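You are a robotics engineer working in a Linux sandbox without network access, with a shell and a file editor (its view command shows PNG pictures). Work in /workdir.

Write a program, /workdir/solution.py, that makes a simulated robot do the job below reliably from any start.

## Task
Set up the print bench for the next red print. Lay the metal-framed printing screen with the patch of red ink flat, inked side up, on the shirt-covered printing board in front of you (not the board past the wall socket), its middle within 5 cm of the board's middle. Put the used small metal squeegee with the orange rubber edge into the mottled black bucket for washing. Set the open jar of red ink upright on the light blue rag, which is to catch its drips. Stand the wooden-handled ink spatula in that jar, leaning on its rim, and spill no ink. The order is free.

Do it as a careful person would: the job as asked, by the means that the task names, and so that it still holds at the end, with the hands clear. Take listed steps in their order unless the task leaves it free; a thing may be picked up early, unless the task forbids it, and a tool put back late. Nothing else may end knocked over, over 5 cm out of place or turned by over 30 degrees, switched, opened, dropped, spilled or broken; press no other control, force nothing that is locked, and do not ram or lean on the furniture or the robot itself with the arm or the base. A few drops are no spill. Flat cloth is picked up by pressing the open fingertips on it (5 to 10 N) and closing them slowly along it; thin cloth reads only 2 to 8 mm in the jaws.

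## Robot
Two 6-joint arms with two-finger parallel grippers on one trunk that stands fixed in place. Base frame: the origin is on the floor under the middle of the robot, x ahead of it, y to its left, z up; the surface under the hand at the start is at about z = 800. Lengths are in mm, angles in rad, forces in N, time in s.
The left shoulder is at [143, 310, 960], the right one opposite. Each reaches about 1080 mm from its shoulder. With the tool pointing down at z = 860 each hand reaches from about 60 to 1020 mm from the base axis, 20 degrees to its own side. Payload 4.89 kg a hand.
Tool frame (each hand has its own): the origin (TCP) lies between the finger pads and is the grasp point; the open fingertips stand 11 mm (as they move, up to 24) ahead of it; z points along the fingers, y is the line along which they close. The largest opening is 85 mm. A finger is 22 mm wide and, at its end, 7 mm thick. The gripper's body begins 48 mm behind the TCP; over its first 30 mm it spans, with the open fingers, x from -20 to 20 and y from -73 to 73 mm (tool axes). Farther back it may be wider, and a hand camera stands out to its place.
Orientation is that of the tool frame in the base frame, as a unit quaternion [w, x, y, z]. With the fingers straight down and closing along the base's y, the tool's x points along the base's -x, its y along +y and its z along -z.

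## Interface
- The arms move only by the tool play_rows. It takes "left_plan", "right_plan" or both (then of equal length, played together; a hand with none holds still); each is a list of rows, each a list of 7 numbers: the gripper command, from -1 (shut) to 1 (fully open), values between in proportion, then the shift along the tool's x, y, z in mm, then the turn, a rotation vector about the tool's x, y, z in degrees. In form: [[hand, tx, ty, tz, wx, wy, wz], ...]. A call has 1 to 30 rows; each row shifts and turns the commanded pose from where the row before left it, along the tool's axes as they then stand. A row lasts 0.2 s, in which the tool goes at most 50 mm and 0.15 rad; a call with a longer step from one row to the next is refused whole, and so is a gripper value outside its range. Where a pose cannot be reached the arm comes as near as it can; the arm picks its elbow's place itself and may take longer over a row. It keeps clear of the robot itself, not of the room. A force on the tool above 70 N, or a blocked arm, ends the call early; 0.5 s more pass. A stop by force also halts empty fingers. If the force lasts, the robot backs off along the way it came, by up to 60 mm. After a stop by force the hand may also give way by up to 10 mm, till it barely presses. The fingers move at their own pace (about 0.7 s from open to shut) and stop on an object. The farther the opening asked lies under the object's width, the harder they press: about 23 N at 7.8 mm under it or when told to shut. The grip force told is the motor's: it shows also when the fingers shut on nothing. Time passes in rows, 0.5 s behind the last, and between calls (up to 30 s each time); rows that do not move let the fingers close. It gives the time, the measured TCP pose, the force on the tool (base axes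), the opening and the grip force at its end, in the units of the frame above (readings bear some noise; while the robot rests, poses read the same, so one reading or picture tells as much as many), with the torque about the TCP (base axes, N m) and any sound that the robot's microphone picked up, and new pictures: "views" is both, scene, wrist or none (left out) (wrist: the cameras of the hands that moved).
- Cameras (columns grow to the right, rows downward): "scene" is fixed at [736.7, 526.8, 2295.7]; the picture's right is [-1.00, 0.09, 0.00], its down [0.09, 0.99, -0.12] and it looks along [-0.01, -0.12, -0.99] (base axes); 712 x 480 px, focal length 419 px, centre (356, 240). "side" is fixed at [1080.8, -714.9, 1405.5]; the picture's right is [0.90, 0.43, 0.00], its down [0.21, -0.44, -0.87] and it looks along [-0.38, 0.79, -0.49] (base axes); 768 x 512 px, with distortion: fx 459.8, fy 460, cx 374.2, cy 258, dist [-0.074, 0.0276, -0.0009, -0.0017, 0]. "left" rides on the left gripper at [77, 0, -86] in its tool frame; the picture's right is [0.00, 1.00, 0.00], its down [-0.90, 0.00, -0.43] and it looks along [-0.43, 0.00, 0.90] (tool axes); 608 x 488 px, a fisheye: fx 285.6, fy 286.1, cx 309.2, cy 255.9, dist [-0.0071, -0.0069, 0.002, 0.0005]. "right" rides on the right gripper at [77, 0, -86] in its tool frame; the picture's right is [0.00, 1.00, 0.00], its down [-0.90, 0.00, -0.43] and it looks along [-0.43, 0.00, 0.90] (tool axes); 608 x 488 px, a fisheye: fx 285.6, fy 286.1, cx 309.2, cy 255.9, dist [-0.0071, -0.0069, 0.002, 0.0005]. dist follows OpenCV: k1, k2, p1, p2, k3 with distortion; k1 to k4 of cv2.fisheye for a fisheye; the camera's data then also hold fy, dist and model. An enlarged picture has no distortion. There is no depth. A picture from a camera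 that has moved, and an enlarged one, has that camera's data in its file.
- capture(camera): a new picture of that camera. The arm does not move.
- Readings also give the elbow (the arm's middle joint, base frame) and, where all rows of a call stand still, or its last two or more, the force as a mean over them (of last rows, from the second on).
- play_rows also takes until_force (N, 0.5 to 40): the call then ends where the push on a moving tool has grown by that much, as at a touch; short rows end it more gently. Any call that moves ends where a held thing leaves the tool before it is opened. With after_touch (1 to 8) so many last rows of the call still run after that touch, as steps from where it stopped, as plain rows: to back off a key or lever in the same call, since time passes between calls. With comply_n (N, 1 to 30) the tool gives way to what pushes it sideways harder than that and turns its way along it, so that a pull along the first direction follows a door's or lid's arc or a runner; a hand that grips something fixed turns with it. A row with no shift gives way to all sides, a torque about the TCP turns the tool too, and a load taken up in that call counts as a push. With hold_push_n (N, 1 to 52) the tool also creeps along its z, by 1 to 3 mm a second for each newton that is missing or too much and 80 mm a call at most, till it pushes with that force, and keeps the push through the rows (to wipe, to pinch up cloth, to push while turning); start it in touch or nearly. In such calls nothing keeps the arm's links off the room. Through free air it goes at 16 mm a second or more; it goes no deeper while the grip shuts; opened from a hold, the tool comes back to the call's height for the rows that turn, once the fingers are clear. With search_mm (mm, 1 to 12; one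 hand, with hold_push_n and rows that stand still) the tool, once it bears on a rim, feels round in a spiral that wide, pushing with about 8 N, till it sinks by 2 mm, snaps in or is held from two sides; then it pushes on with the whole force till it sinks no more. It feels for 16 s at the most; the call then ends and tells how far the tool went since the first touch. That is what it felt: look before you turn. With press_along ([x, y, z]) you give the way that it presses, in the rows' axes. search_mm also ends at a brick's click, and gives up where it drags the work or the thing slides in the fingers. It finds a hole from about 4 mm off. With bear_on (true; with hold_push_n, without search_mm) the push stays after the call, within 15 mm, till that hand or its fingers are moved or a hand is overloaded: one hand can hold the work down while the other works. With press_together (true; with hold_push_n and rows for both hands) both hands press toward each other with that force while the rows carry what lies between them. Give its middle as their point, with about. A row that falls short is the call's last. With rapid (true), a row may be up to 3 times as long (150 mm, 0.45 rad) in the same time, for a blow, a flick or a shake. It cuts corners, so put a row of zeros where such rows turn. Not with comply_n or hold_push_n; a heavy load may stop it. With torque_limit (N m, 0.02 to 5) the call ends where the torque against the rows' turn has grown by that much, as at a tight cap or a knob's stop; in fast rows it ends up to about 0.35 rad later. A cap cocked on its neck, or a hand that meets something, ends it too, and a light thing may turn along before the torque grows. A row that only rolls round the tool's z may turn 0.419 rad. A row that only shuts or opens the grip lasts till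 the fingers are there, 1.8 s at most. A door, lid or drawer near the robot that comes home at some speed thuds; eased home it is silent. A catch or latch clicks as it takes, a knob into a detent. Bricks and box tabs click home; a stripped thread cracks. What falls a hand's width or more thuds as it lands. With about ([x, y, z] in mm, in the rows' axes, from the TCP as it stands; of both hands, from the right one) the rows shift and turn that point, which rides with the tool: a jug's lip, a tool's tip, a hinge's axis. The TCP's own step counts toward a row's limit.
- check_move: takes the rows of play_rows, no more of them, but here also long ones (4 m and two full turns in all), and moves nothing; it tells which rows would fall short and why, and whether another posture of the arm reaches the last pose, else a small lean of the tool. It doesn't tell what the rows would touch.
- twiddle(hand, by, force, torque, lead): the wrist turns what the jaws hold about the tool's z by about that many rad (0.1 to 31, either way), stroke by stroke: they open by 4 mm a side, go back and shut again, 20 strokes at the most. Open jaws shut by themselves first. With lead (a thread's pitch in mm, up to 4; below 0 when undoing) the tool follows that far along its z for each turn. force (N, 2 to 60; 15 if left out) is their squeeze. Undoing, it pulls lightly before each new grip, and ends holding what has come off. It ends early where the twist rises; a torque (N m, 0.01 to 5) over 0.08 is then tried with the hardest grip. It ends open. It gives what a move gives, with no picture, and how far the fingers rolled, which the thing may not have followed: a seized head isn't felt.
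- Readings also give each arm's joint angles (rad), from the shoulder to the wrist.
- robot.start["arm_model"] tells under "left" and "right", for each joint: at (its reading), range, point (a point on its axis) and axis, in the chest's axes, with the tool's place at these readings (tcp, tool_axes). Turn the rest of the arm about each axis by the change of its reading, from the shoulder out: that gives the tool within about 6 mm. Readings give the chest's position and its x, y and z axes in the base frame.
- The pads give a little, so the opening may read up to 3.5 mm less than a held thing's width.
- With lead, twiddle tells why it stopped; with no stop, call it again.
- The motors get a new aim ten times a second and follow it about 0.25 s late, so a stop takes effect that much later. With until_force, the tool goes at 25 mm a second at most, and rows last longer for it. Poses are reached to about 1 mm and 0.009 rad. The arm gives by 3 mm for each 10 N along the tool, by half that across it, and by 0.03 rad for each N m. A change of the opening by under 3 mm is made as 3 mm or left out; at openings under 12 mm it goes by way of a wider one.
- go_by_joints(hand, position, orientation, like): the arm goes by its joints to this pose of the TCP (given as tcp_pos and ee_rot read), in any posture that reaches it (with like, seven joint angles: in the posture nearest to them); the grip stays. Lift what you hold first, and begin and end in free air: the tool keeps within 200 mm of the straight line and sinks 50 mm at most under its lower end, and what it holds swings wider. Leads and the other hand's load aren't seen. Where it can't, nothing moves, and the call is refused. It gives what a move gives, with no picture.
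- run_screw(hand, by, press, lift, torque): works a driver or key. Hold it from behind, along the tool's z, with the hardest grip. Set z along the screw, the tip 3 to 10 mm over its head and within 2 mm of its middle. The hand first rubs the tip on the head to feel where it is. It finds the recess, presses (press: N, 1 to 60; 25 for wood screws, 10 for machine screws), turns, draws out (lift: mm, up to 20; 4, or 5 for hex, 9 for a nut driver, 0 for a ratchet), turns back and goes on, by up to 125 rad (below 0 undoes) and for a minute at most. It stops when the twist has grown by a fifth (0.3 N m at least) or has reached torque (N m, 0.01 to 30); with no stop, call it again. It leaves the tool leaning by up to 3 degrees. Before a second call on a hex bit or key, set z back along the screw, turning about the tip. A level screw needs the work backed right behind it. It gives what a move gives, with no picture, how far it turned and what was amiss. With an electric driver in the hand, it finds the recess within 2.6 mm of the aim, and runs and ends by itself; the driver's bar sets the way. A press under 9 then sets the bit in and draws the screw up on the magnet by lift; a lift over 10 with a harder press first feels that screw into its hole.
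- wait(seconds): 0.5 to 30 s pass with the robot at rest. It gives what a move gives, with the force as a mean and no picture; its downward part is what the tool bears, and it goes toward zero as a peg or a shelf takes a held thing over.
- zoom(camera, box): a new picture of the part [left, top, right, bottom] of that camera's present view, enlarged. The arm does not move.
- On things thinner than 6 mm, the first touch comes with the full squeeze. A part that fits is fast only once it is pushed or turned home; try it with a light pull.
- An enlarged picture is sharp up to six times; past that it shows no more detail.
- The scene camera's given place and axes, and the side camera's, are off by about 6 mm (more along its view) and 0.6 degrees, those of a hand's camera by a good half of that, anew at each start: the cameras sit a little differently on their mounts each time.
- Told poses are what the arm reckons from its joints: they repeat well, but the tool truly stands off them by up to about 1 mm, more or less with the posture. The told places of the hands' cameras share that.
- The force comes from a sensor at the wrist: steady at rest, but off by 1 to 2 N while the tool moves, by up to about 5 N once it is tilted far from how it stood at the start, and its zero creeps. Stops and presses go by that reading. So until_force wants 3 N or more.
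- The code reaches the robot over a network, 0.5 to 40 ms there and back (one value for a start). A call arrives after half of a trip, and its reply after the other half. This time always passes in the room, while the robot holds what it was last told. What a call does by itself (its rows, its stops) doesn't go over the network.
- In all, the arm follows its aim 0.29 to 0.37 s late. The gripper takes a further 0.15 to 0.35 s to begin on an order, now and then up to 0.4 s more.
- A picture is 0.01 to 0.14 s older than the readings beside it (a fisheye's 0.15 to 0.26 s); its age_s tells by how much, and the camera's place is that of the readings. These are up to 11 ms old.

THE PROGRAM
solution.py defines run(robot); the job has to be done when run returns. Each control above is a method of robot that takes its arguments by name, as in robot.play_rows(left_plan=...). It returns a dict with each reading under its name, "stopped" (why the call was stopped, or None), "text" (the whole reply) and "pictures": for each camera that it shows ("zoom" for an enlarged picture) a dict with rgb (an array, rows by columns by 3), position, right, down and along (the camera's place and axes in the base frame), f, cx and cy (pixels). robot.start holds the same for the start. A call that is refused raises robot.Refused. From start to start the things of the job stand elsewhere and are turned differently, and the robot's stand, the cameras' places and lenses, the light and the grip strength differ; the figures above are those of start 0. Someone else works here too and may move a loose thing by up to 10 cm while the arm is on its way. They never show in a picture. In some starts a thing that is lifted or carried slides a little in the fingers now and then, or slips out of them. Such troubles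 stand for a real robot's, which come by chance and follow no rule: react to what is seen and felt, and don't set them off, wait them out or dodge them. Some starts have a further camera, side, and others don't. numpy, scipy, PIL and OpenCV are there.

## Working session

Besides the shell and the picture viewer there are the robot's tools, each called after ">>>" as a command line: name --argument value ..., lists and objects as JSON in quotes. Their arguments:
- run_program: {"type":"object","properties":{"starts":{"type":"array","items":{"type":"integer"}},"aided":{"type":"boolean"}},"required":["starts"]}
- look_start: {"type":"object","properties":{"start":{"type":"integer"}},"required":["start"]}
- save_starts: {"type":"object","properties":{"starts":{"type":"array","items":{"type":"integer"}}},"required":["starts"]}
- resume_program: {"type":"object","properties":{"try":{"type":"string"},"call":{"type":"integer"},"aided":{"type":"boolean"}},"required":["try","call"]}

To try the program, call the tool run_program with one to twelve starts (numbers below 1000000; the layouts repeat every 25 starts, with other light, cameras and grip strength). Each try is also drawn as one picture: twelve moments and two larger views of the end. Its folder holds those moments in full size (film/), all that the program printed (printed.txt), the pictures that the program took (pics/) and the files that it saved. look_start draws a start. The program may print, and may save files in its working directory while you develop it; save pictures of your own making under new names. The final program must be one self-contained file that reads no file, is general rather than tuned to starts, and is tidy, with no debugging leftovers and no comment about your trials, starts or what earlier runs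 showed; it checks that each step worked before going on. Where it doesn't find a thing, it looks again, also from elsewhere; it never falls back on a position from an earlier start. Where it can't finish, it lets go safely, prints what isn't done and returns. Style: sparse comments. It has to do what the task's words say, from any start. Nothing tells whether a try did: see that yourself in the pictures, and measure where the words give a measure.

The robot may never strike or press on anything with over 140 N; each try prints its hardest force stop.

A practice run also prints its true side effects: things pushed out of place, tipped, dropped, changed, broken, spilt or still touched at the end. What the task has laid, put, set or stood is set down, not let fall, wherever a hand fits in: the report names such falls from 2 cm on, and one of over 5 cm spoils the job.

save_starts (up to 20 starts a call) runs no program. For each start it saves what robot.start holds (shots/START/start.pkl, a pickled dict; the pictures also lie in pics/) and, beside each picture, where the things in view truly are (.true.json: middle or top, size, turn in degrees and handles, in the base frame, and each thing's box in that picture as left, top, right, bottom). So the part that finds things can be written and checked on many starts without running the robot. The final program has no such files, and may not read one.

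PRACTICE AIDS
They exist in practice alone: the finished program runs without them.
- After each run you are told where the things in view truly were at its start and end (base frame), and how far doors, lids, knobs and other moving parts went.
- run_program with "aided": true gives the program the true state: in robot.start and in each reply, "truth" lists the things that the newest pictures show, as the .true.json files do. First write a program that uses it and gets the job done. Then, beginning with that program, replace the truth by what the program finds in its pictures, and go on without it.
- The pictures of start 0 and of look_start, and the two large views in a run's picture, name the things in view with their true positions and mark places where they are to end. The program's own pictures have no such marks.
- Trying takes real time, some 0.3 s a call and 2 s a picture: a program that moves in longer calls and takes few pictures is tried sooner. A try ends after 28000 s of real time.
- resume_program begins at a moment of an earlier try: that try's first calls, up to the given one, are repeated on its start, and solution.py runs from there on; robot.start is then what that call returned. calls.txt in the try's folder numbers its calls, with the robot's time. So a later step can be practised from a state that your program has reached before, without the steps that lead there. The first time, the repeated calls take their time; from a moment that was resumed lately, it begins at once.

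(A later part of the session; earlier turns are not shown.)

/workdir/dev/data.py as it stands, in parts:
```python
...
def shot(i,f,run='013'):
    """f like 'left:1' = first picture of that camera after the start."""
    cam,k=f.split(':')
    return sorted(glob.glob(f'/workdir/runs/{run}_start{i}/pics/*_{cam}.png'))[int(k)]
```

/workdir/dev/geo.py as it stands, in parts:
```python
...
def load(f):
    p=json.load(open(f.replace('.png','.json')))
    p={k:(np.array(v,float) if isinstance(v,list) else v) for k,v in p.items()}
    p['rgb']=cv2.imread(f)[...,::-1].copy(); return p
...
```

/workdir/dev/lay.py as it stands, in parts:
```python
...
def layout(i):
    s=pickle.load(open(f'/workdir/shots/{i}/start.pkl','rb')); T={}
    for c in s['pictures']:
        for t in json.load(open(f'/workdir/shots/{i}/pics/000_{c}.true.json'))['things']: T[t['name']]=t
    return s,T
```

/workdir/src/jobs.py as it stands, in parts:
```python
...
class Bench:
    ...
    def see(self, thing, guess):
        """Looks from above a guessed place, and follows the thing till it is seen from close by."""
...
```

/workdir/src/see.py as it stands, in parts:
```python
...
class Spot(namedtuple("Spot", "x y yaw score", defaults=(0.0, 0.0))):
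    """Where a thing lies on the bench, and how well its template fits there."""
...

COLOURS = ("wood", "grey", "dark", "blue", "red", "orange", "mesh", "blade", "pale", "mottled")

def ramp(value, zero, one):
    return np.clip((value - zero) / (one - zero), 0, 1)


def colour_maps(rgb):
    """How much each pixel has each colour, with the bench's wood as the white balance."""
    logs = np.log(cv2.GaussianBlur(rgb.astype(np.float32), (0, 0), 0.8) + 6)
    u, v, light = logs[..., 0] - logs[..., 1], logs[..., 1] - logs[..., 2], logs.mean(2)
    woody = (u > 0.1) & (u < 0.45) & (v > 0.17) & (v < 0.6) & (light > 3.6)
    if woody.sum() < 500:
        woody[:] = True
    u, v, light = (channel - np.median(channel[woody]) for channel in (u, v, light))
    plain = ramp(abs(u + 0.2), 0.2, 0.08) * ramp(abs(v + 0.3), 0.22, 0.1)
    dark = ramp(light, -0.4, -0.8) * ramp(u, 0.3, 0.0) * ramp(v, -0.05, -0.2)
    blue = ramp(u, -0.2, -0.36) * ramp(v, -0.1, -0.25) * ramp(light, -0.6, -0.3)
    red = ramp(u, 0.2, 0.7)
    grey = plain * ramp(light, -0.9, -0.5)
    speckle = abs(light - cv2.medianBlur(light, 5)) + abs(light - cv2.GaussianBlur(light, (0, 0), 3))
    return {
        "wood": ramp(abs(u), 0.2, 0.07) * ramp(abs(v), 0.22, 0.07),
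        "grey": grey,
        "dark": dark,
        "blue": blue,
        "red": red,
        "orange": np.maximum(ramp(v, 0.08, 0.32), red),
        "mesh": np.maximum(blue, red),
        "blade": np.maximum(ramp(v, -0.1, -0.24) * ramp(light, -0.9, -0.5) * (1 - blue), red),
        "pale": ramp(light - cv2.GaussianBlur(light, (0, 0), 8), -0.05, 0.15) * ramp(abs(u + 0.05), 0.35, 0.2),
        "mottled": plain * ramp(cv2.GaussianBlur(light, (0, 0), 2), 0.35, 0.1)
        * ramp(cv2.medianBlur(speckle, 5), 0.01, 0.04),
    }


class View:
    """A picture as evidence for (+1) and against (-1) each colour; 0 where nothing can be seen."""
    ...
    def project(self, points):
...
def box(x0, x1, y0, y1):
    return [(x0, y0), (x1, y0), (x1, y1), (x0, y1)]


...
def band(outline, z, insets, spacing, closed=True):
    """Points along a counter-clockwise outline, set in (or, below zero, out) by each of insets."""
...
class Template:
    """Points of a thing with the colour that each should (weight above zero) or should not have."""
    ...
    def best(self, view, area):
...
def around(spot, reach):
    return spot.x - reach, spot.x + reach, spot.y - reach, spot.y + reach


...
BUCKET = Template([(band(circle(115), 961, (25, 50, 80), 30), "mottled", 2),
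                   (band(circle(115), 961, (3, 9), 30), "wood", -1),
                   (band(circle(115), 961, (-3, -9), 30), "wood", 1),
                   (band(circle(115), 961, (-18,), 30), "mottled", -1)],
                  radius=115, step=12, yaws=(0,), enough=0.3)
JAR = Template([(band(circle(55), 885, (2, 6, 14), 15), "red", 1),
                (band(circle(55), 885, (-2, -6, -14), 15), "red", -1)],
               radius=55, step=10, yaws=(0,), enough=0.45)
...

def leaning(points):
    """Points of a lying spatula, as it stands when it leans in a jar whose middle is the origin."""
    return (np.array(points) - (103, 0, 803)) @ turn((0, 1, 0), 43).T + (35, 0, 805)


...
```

```bash
cd /workdir && cat dev/build.sh dev/data.py dev/tsee.py dev/mont.py dev/lay.py; ls runs | tail -30; cat runs/014_start32/printed.txt | cut -c1-200 | head -80
```

```text
cd /workdir; cat src/see.py src/move.py src/jobs.py $@ > solution.py; python -c "import solution"
import glob
def shot(i,f,run='013'):
    """f like 'left:1' = first picture of that camera after the start."""
    cam,k=f.split(':')
    return sorted(glob.glob(f'/workdir/runs/{run}_start{i}/pics/*_{cam}.png'))[int(k)]
import sys,time; sys.path.insert(0,'/workdir/dev'); sys.path.insert(0,'/workdir/src')
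import see; from see import *
from geo import load; from lay import layout; from data import shot
N={'SHIRT':('left platen','right:4',90,360),'SCREEN':('inking screen','left:3',90,360),'SQUEEGEE':('small squeegee','left:1',0,360),'BUCKET':('small bucket','left:2',0,0),'JAR':('red ink jar','right:2',0,0),'RAG':('wiping rag','right:3',5,90),'SPATULA':('ink spatula','right:1',0,360)}
mode=sys.argv[1]; names=sys.argv[2:] or N
for k in names:
    n,f,dy,per=N[k]; E=[]; t0=time.time(); bad=[]
    for i in (range(40) if mode=='start' else range(25,37)):
        t=layout(i)[1].get(n) or layout((i+25)%50)[1][n]; p=t.get('centre',t.get('top'))
        v=View(load({'wrist':lambda:shot(i,f),'scene':lambda:shot(i,'scene:1'),'start':lambda:f'/workdir/shots/{i}/pics/000_scene.png'}[mode]()))
        area=around(Spot(p[0]+13,p[1]-7),130) if mode=='wrist' else (700,1200,-400,1100) if k in('SHIRT','SCREEN') else (230,750,-550,1100)
        s=getattr(see,k).best(v,area)
        e=[s.x-p[0],s.y-p[1],wrap(s.yaw-t.get('yaw',0)-dy,per) if per else 0,s.score]
        if np.hypot(*e[:2])>45 or abs(e[2])>15: bad.append((i,np.round(e,2).tolist()))
        else: E.append(e)
    E=np.array(E); print(k,'mean',E.mean(0).round(2),'sd',E.std(0).round(2),'max',abs(E).max(0).round(1)[:3],'score',np.sort(E[:,3])[:4].round(2),'t %.1f'%((time.time()-t0)/(len(E)+len(bad))),'BAD',bad)
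import sys,cv2,numpy as np
def mont(ims,cols,scale=1.0,labels=None):
    h=max(i.shape[0] for i in ims);w=max(i.shape[1] for i in ims)
    rows=(len(ims)+cols-1)//cols
    M=np.zeros((rows*h,cols*w,3),np.uint8)
    for k,i in enumerate(ims):
        if i.ndim==2: i=cv2.cvtColor(i,cv2.COLOR_GRAY2BGR)
        i=i.copy()
        if labels: cv2.putText(i,str(labels[k]),(4,18),0,0.6,(0,255,255),2)
        M[(k//cols)*h:(k//cols)*h+i.shape[0],(k%cols)*w:(k%cols)*w+i.shape[1]]=i
    if scale!=1: M=cv2.resize(M,None,fx=scale,fy=scale,interpolation=cv2.INTER_AREA if scale<1 else cv2.INTER_CUBIC)
    return M
if __name__=='__main__':
    out,cols,scale=sys.argv[1],int(sys.argv[2]),float(sys.argv[3])
    fs=sys.argv[4:]
    cv2.imwrite(out,mont([cv2.imread(f) for f in fs],cols,scale,[f.replace('pics/','').replace('.png','')[-22:] for f in fs]))
import json,pickle,numpy as np
def layout(i):
    s=pickle.load(open(f'/workdir/shots/{i}/start.pkl','rb')); T={}
    for c in s['pictures']:
        for t in json.load(open(f'/workdir/shots/{i}/pics/000_{c}.true.json'))['things']: T[t['name']]=t
    return s,T
003_start0
004_start1
005_start1
006_start1
007_start1
008_start0
008_start14
009_start14
010_start0
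010_start7
011_start1
011_start14
012_start19
012_start4
013_start25
013_start26
013_start27
013_start28
013_start29
013_start30
013_start31
013_start32
013_start33
013_start34
013_start35
013_start36
014_start32
014_start40
SEE the printing board [ 9.760e+02  1.395e+02 -6.000e-02  6.000e-01]
SEE the bucket [501.6  477.26   0.     0.67]
rubber 0
SEE the bucket [501.6  475.46   0.     0.69]
SEE the squeegee [4.283e+02 8.132e+02 1.509e+01 7.900e-01]
corner [3.514e+02 1.044e+03 0.000e+00 7.800e-01]
MISS the squeegee [4.283e+02 8.132e+02 1.509e+01 7.900e-01] [ 3.777e+02  9.463e+02 -1.337e+01  6.200e-01]
SEE the squeegee [ 3.768e+02  9.503e+02 -1.299e+01  7.400e-01]
corner [3.5100e+02 1.0459e+03 0.0000e+00 7.1000e-01]
SEE the squeegee [ 3.753e+02  9.514e+02 -1.128e+01  7.400e-01]
corner [3.5140e+02 1.0453e+03 0.0000e+00 7.5000e-01]
bucket [505.8  462.14   0.     0.61] 16.0
touch [507. 462. 924.  90.  -0.  -0.] 16.0
SEE the bucket [502.32 476.9    0.     0.68]
rubber 31
SEE the rag [496.52 210.9    5.05   0.93]
jar on rag None
SEE the jar [497.4   10.5    0.     0.97]
last [494.9    8.6    0.     0.83]
jar down [496. 157. 880.   0.   0.  -5.] 5.6 stopped in row 12 (right hand): the force on the tool changed by as much as was asked; the commanded pose now lies on the row's line, as far along as the t
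SEE the rag [497.02 212.8    4.03   0.89]
jar on rag [493.02 210.7    0.     1.  ]
SEE the screen [9.7375e+02 7.8225e+02 1.2000e-01 7.8000e-01]
bars [(array([940., 155., 854.]), 30.1)]
SEE the screen [9.602e+02 3.670e+02 9.200e-01 7.500e-01]
skew 100 788.6434269104438
Trouble: the right hand did not get to [858. 155. 880.]: None
SEE the screen [9.612e+02 3.670e+02 3.600e-01 7.500e-01]
skew 100 790.2757804960283
Trouble: the left hand did not get to [1054.  578.  880.]: None
SEE the screen [9.597e+02 3.670e+02 8.200e-01 7.500e-01]
skew 100 788.2010712139555
Trouble: the right hand did not get to [857. 156. 880.]: None
SEE the screen [9.597e+02 3.680e+02 8.800e-01 7.500e-01]
skew 100 788.8805664402781
Trouble: the right hand did not get to [857. 156. 880.]: None
SEE the screen [9.597e+02 3.670e+02 7.700e-01 7.500e-01]
skew 100 788.1742912495853
Trouble: the right hand did not get to [857. 156. 880.]: None
SEE the screen [9.607e+02 3.670e+02 5.600e-01 7.500e-01]
skew 100 789.0351659949456
Trouble: the right hand did not get to [857. 156. 880.]: None
SEE the screen [9.597e+02 3.670e+02 9.700e-01 7.400e-01]
skew 100 788.283314283256
Trouble: the right hand did not get to [857. 155. 880.]: None
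SEE the screen [9.597e+02 3.680e+02 7.700e-01 7.500e-01]
skew 100 788.819393987413
Trouble: the right hand did not get to [857. 157. 880.]: None
SEE the screen [9.597e+02 3.670e+02 9.700e-01 7.500e-01]
skew 100 788.283314283256
bars [(array([1059.,  350.,  861.]), 30.1), (array([858., -71., 867.]), 30.1)]
SEE the screen [9.683e+02 1.434e+02 5.800e-01 7.700e-01]
SEE the jar [493.02 210.7    0.     1.  ]
leaning [488.22 187.1   70.98   0.52]
The bench is set up.
```

View /workdir/runs/014_start40/film.png

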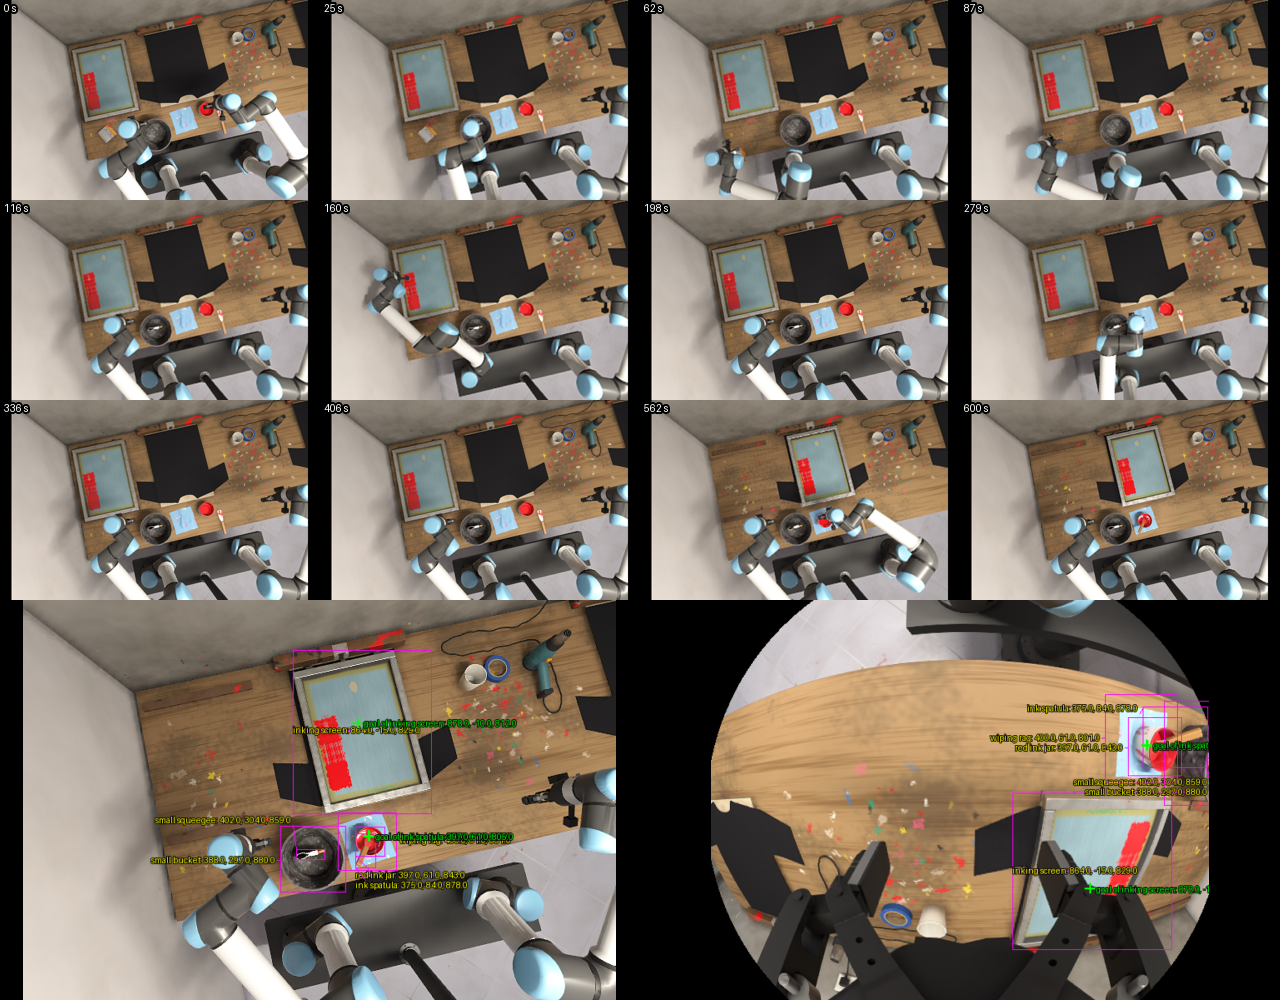

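```bash
cd /workdir && ls runs/014_start32/pics | grep png | tr '\n' ' '; echo; ls runs/014_start40/pics | grep png | tr '\n' ' '; python dev/mont.py /tmp/a.png 3 0.8 runs/014_start32/pics/052_left.png runs/014_start40/pics/079_left.png $(ls runs/014_start32/pics/*_left.png | sed -n 3p) runs/014_start32/pics/167_right.png $(ls runs/014_start40/pics/*_right.png | tail -2)
```

```text
000_left.png 000_right.png 000_scene.png 000_side.png 003_scene.png 005_left.png 008_left.png 010_left.png 013_left.png 023_left.png 026_left.png 035_left.png 044_left.png 052_left.png 054_right.png 058_right.png 061_right.png 074_right.png 078_left.png 093_left.png 101_left.png 104_left.png 112_left.png 119_left.png 127_left.png 134_left.png 142_left.png 149_left.png 164_left.png 167_right.png 
000_left.png 000_right.png 000_scene.png 000_side.png 003_scene.png 005_left.png 008_left.png 010_left.png 020_left.png 023_left.png 025_left.png 035_left.png 038_left.png 048_left.png 050_left.png 060_left.png 069_left.png 079_left.png 081_left.png 083_left.png 086_scene.png 088_left.png 091_left.png 093_left.png 096_left.png 098_left.png 101_left.png 103_left.png 105_left.png 108_left.png 110_left.png 113_left.png 115_left.png 117_left.png 119_left.png 122_left.png 124_left.png 126_left.png 135_left.png 138_left.png 140_scene.png 142_left.png 144_left.png 147_left.png 149_left.png 151_left.png 154_left.png 156_left.png 158_left.png 160_left.png 163_left.png 165_left.png 167_left.png 170_left.png 172_left.png 174_left.png 176_left.png 178_scene.png 180_left.png 182_left.png 185_left.png 187_left.png 189_left.png 191_left.png 194_left.png 196_left.png 198_left.png 200_left.png 202_left.png 204_left.png 207_left.png 209_left.png 211_left.png 213_left.png 215_left.png 218_left.png 220_scene.png 222_left.png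 224_left.png 226_left.png 228_left.png 231_left.png 233_left.png 235_left.png 237_left.png 239_left.png 242_left.png 244_left.png 246_left.png 248_left.png 250_left.png 252_left.png 255_left.png 257_left.png 259_left.png 261_scene.png 263_left.png 265_left.png 267_left.png 269_left.png 271_left.png 274_left.png 276_left.png 278_left.png 280_left.png 282_left.png 285_left.png 287_left.png 289_left.png 291_right.png 294_right.png 296_right.png 307_right.png 310_left.png 323_left.png 337_left.png 341_right.png 343_right.png 345_right.png 350_right.png 358_right.png 
```

View /tmp/a.png

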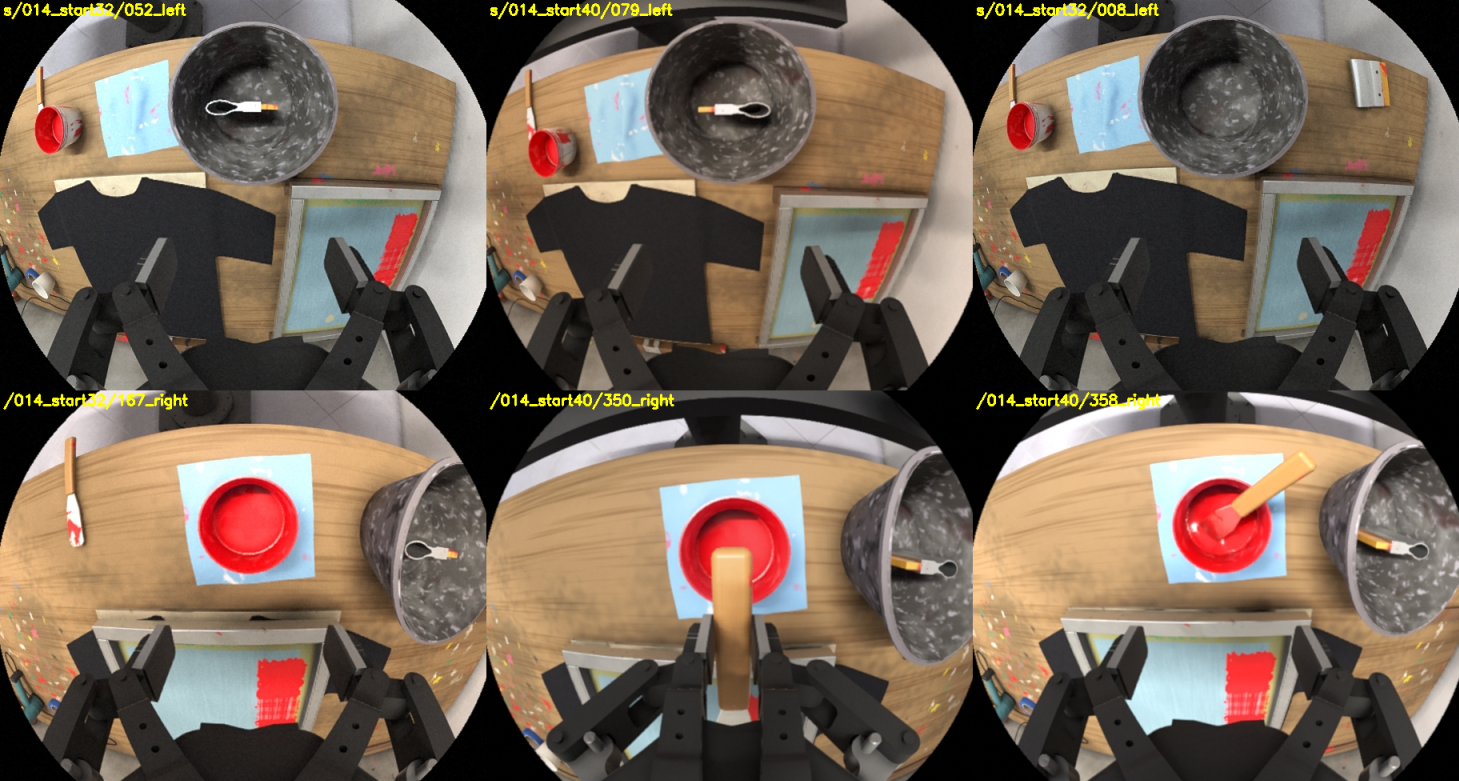

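```bash
cd /workdir && cat > /tmp/t1.py <<'E'
import sys,glob; sys.path.insert(0,'dev'); sys.path.insert(0,'src')
from see import *; from geo import load; from lay import layout; from data import shot
import see
def chans(rgb):
    logs = np.log(cv2.GaussianBlur(rgb.astype(np.float32), (0, 0), 0.8) + 6)
    u, v, light = logs[..., 0] - logs[..., 1], logs[..., 1] - logs[..., 2], logs.mean(2)
    woody = (u > 0.1) & (u < 0.45) & (v > 0.17) & (v < 0.6) & (light > 3.6)
    return [c-np.median(c[woody]) for c in (u,v,light)]
def test(f,c):
    p=load(f); V=View(p); b=BUCKET.best(V,around(Spot(*c),60))
    x,y=np.mgrid[-110:111:2,-110:111:2]
    P=np.stack([b.x+x,b.y+y,np.full(x.shape,961)],-1)[np.hypot(x,y)<92]
    cc,rr=V.project(P); u,v,l=[ch[rr.round().astype(int),cc.round().astype(int)] for ch in chans(p['rgb'])]
    print(f[-26:],np.round(b,1).tolist(),'warm',[(v>t).sum() for t in(-.15,-.1,-.05)],'bright',[(l>t).sum() for t in (0,.15,.3,.45)],'l50 %.2f'%np.median(l))
np.set_printoptions(legacy='1.25')
for i in range(25,37):
    t=layout(i)[1]['small bucket']; c=t.get('centre',t.get('top')); test(shot(i,'left:2'),c[:2]); print('    true',c)
test('runs/014_start32/pics/008_left.png',(500,475));test('runs/014_start32/pics/052_left.png',(500,475))
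for k in ('008','079','081','135'): test(f'runs/014_start40/pics/{k}_left.png',(390,300))
E
python /tmp/t1.py; sed -n 95,104p runs/014_start32/calls.txt | cut -c1-250
```

```text
_start25/pics/006_left.png [388.0, 628.2, 0.0, 0.6] warm [0, 0, 0] bright [565, 194, 22, 0] l50 -0.50
    true [388.0, 639.0, 880.0]
_start26/pics/006_left.png [494.0, 484.7, 0.0, 0.7] warm [1, 0, 0] bright [632, 234, 35, 0] l50 -0.37
    true [488.0, 487.0, 880.0]
_start27/pics/006_left.png [455.5, 446.0, 0.0, 0.7] warm [0, 0, 0] bright [983, 283, 45, 1] l50 -0.37
    true [444.0, 443.0, 880.0]
_start28/pics/006_left.png [456.1, 457.2, 0.0, 0.7] warm [0, 0, 0] bright [974, 223, 34, 0] l50 -0.35
    true [450.0, 453.0, 880.0]
_start29/pics/006_left.png [457.5, 444.5, 0.0, 0.6] warm [0, 0, 0] bright [1257, 436, 118, 10] l50 -0.28
    true [449.0, 444.0, 880.0]
_start30/pics/006_left.png [490.0, 450.5, 0.0, 0.7] warm [0, 0, 0] bright [542, 183, 17, 0] l50 -0.37
    true [487.0, 451.0, 880.0]
_start31/pics/006_left.png [440.5, 456.0, 0.0, 0.7] warm [0, 0, 0] bright [1132, 363, 67, 7] l50 -0.25
    true [435.0, 456.0, 880.0]
_start32/pics/006_left.png [501.8, 477.7, 0.0, 0.7] warm [0, 0, 0] bright [933, 315, 63, 3] l50 -0.31
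    true [500.0, 470.0, 880.0]
_start33/pics/006_left.png [487.3, 491.8, 0.0, 0.6] warm [0, 0, 0] bright [1012, 342, 83, 0] l50 -0.33
    true [482.0, 493.0, 880.0]
_start34/pics/006_left.png [483.5, 471.0, 0.0, 0.6] warm [0, 0, 0] bright [740, 283, 59, 1] l50 -0.34
    true [484.0, 465.0, 880.0]
_start35/pics/006_left.png [483.0, 464.5, 0.0, 0.6] warm [3, 1, 0] bright [855, 318, 62, 6] l50 -0.31
    true [483.0, 455.0, 880.0]
_start36/pics/006_left.png [501.7, 426.5, 0.0, 0.7] warm [0, 0, 0] bright [608, 114, 12, 0] l50 -0.40
    true [495.0, 427.0, 880.0]
_start32/pics/008_left.png [501.8, 477.4, 0.0, 0.7] warm [1, 0, 0] bright [683, 237, 32, 0] l50 -0.32
_start32/pics/052_left.png [502.5, 476.7, 0.0, 0.7] warm [66, 57, 52] bright [624, 271, 188, 117] l50 -0.36
_start40/pics/008_left.png [358.2, 309.5, 0.0, 0.5] warm [0, 0, 0] bright [1017, 299, 56, 0] l50 -0.32
_start40/pics/079_left.png [391.8, 298.2, 0.0, 0.6] warm [78, 56, 51] bright [748, 361, 178, 129] l50 -0.43
_start40/pics/081_left.png [390.5, 297.0, 0.0, 0.6] warm [74, 62, 55] bright [730, 336, 178, 114] l50 -0.44
_start40/pics/135_left.png [395.3, 299.5, 0.0, 0.6] warm [80, 68, 63] bright [654, 310, 165, 119] l50 -0.44
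95 210.6 s play_rows
96 215.6 s play_rows
97 216.9 s play_rows
98 222.0 s play_rows
99 225.5 s play_rows
100 225.5 s capture
101 229.7 s play_rows
102 234.7 s play_rows
103 236.0 s play_rows
104 241.1 s play_rows
```

```bash
cd /workdir && python dev/mont.py /tmp/a.png 2 1.0 runs/014_start40/pics/003_scene.png runs/014_start32/pics/003_scene.png; head -30 runs/014_start40/printed.txt | cut -c1-150
```

```text
SEE the printing board [ 8.8125e+02 -1.5250e+01  2.0000e-02  6.0000e-01]
SEE the bucket [364.25 313.75   0.     0.55]
rubber 0
SEE the bucket [360.05 308.23   0.     0.53]
SEE the bucket [393.05 296.95   0.     0.6 ]
MISS the squeegee [ 3.5775e+02  5.6665e+02 -1.5535e+02  1.6000e-01] [ 435.25  702.25 -149.9     0.72]
SEE the squeegee [ 438.15  705.15 -150.68    0.89]
corner [2.5665e+02 9.0485e+02 0.0000e+00 7.8000e-01]
MISS the squeegee [ 438.15  705.15 -150.68    0.89] [3.6175e+02 8.0405e+02 1.7407e+02 7.7000e-01]
SEE the squeegee [356.75 801.95 176.56   0.88]
corner [255.65 903.85   0.     0.97]
MISS the squeegee [356.75 801.95 176.56   0.88] [2.8325e+02 8.1345e+02 1.7638e+02 7.9000e-01]
SEE the squeegee [283.25 812.85 175.98   0.82]
corner [2.5525e+02 9.0285e+02 0.0000e+00 7.7000e-01]
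SEE the squeegee [277.65 811.85 178.86   0.82]
corner [2.5565e+02 9.0245e+02 0.0000e+00 7.7000e-01]
bucket [393.53 300.55   0.     0.42] 16.0
touch [393. 300. 911.  90.   0.   0.] 16.0
SEE the bucket [391.73 298.03   0.     0.57]
rubber 0
SEE the bucket [391.01 300.55   0.     0.58]
MISS the squeegee [277.65 811.85 178.86   0.82] [ 4.0225e+02  9.8625e+02 -1.0356e+02  3.2000e-01]
MISS the squeegee [ 4.5775e+02  2.9235e+02 -1.0634e+02  1.6000e-01] [ 3.3875e+02  3.7835e+02 -3.6210e+01  3.1000e-01]
MISS the squeegee [ 7.0185e+02  8.1825e+02 -1.7962e+02  4.5000e-01] [7.1045e+02 8.1865e+02 1.7924e+02 4.6000e-01]
MISS the squeegee [9.2875e+02 8.4725e+02 1.7704e+02 4.0000e-01] [ 8.7835e+02  8.4825e+02 -1.8000e+02  4.6000e-01]
MISS the squeegee [ 8.7835e+02  8.4825e+02 -1.8000e+02  4.6000e-01] [9.1995e+02 8.4865e+02 1.7905e+02 4.5000e-01]
MISS the squeegee [9.1995e+02 8.4865e+02 1.7905e+02 4.5000e-01] [ 9.1805e+02  8.4865e+02 -1.8000e+02  4.6000e-01]
MISS the squeegee [9.2925e+02 8.3725e+02 1.6739e+02 4.6000e-01] [ 8.7825e+02  8.4835e+02 -1.7962e+02  4.6000e-01]
MISS the squeegee [ 8.7825e+02  8.4835e+02 -1.7962e+02  4.6000e-01] [9.1965e+02 8.4875e+02 1.7962e+02 4.6000e-01]
MISS the squeegee [9.1965e+02 8.4875e+02 1.7962e+02 4.6000e-01] [9.2015e+02 8.4835e+02 1.7905e+02 4.6000e-01]
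```

View /tmp/a.png

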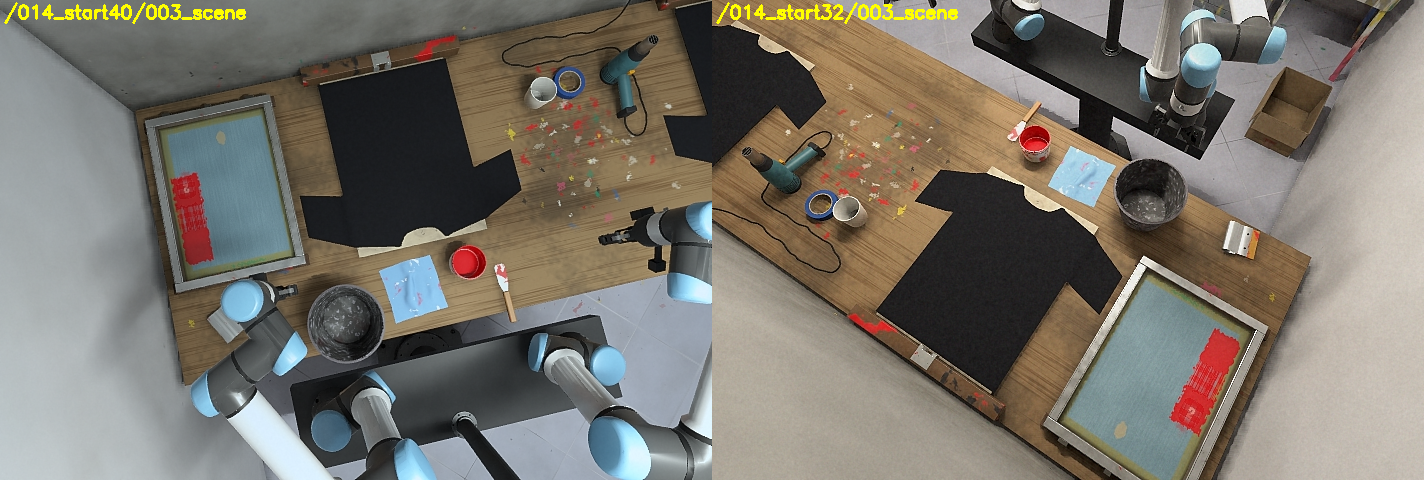

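```bash
cd /workdir && python - <<'E'
import re
def sub(f,a,b,n=1):
    s=open(f).read(); assert s.count(a)>=1,(f,a); open(f,'w').write(s.replace(a,b) if n==0 else s.replace(a,b,n))
S='src/see.py'
sub(S,'"orange", "mesh"','"orange", "warm", "mesh"')
sub(S,'''        "mesh": np''','''        "warm": np.maximum(ramp(v, -0.2, -0.05), red),
        "mesh": np''')
s=open(S).read(); i=s.index('\n\ndef leaning(')
s=s[:i]+'''HANDLE_ON_RIM = Template([(band(box(-52, -30, -11, 11), 892, (4, 8), 8), "red", -1),
                          (band(box(-52, -30, -11, 11), 892, (4, 8), 8), "warm", 1),
                          ([(x, y, 888) for x in (-42, -36, -30) for y in (-23, -18, 18, 23)], "red", 1),
                          ([(x, y, 888) for x in (-42, -36, -30) for y in (-23, -18, 18, 23)], "wood", -0.01)],
                         radius=30, step=3, yaws=range(0, 360, 6), enough=0.7)
'''
open(S,'w').write(s)
E
cat > /tmp/t2.py <<'E'
import sys,glob; sys.path.insert(0,'dev'); sys.path.insert(0,'src')
from see import *; from geo import load; from lay import layout; from data import shot
np.set_printoptions(legacy='1.25')
H=band(box(-52, -30, -11, 11), 892, (4, 8), 8); F=[(x, y, 888) for x in (-42, -36, -30) for y in (-23, -18, 18, 23)]
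T1=Template([(H,'red',-1),(F,'red',1)],30,3,range(0,360,6),.5)
T2=Template([(H,'wood',1),(F,'wood',-1)],30,3,range(0,360,6),.5)
T3=Template([(H,'red',-1),(F,'red',1),(H,'wood',1),(F,'wood',-1)],30,3,range(0,360,6),.5)
def test(f,c):
    V=View(load(f)); j=JAR.best(V,around(Spot(*c),60))
    print(f[-26:],np.round(j,1).tolist(),[np.round(T.best(V,around(j,0))[2:],2).tolist() for T in (T1,T2,T3)])
for i in range(25,37):
    t=layout(i)[1]['red ink jar']; c=t.get('centre',t.get('top')); test(shot(i,'right:2'),c[:2])
test('runs/014_start32/pics/167_right.png',(493,210));test('runs/014_start40/pics/358_right.png',(397,61));test('runs/014_start40/pics/341_right.png',(397,61))
E
python /tmp/t2.py; python - <<'E'
import sys; sys.path.insert(0,'/workdir/dev')
from lay import layout
for i in (0,7): print({k:(v.get('centre') or v.get('top'),v.get('size')) for k,v in layout(i)[1].items() if 'screen' in k or 'platen' in k})
E
```

```text
start25/pics/006_right.png [366.0, 7.5, 0.0, 0.8] [[-122.25, 0.06], [0.0, 0.0], [-122.25, 0.03]]
start26/pics/006_right.png [533.1, -255.6, 0.0, 0.9] [[0.0, 0.0], [0.0, 0.0], [19.52, 0.18]]
start27/pics/006_right.png [507.1, -21.5, 0.0, 0.8] [[-134.32, 0.12], [0.0, 0.0], [-134.32, 0.06]]
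start28/pics/006_right.png [357.5, -25.5, 0.0, 1.0] [[-114.29, 0.28], [0.0, 0.0], [-120.07, 0.25]]
start29/pics/006_right.png [466.5, -28.5, 0.0, 1.0] [[-95.37, 0.08], [0.0, 0.0], [-95.37, 0.04]]
start30/pics/006_right.png [435.1, -80.9, 0.0, 0.9] [[-128.78, 0.07], [0.0, 0.0], [-128.78, 0.04]]
start31/pics/006_right.png [437.5, -13.4, 0.0, 1.0] [[-121.56, 0.27], [0.0, 0.0], [-130.16, 0.25]]
start32/pics/006_right.png [498.1, 10.4, 0.0, 1.0] [[-116.59, 0.27], [0.0, 0.0], [-121.92, 0.25]]
start33/pics/006_right.png [552.4, 24.4, 0.0, 0.8] [[-126.53, 0.28], [0.0, 0.0], [-133.37, 0.26]]
start34/pics/006_right.png [578.4, -23.9, 0.0, 0.9] [[0.0, 0.0], [0.0, 0.0], [5.96, 0.15]]
start35/pics/006_right.png [446.6, -247.4, 0.0, 0.9] [[-141.97, 0.29], [0.0, 0.0], [-143.17, 0.27]]
start36/pics/006_right.png [536.8, -102.5, 0.0, 0.9] [[-139.39, 0.03], [0.0, 0.0], [-139.39, 0.02]]
start32/pics/167_right.png [492.6, 210.4, 0.0, 1.0] [[-133.25, 0.16], [0.0, 0.0], [-133.25, 0.08]]
start40/pics/358_right.png [396.4, 59.5, 0.0, 0.9] [[-42.0, 1.0], [-42.27, 0.44], [-40.84, 0.66]]
start40/pics/341_right.png [397.0, 57.0, 0.0, 1.0] [[-120.83, 0.29], [0.0, 0.0], [-120.83, 0.15]]
{'inking screen': ([931.0, 780.0, 827.0], [450.0, 632.0, 30.0]), 'left platen': ([928.0, 140.0, 812.0], [520.0, 650.0])}
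{'inking screen': ([981.0, 780.0, 827.0], [450.0, 632.0, 30.0]), 'left platen': ([978.0, 140.0, 812.0], [520.0, 650.0])}
```

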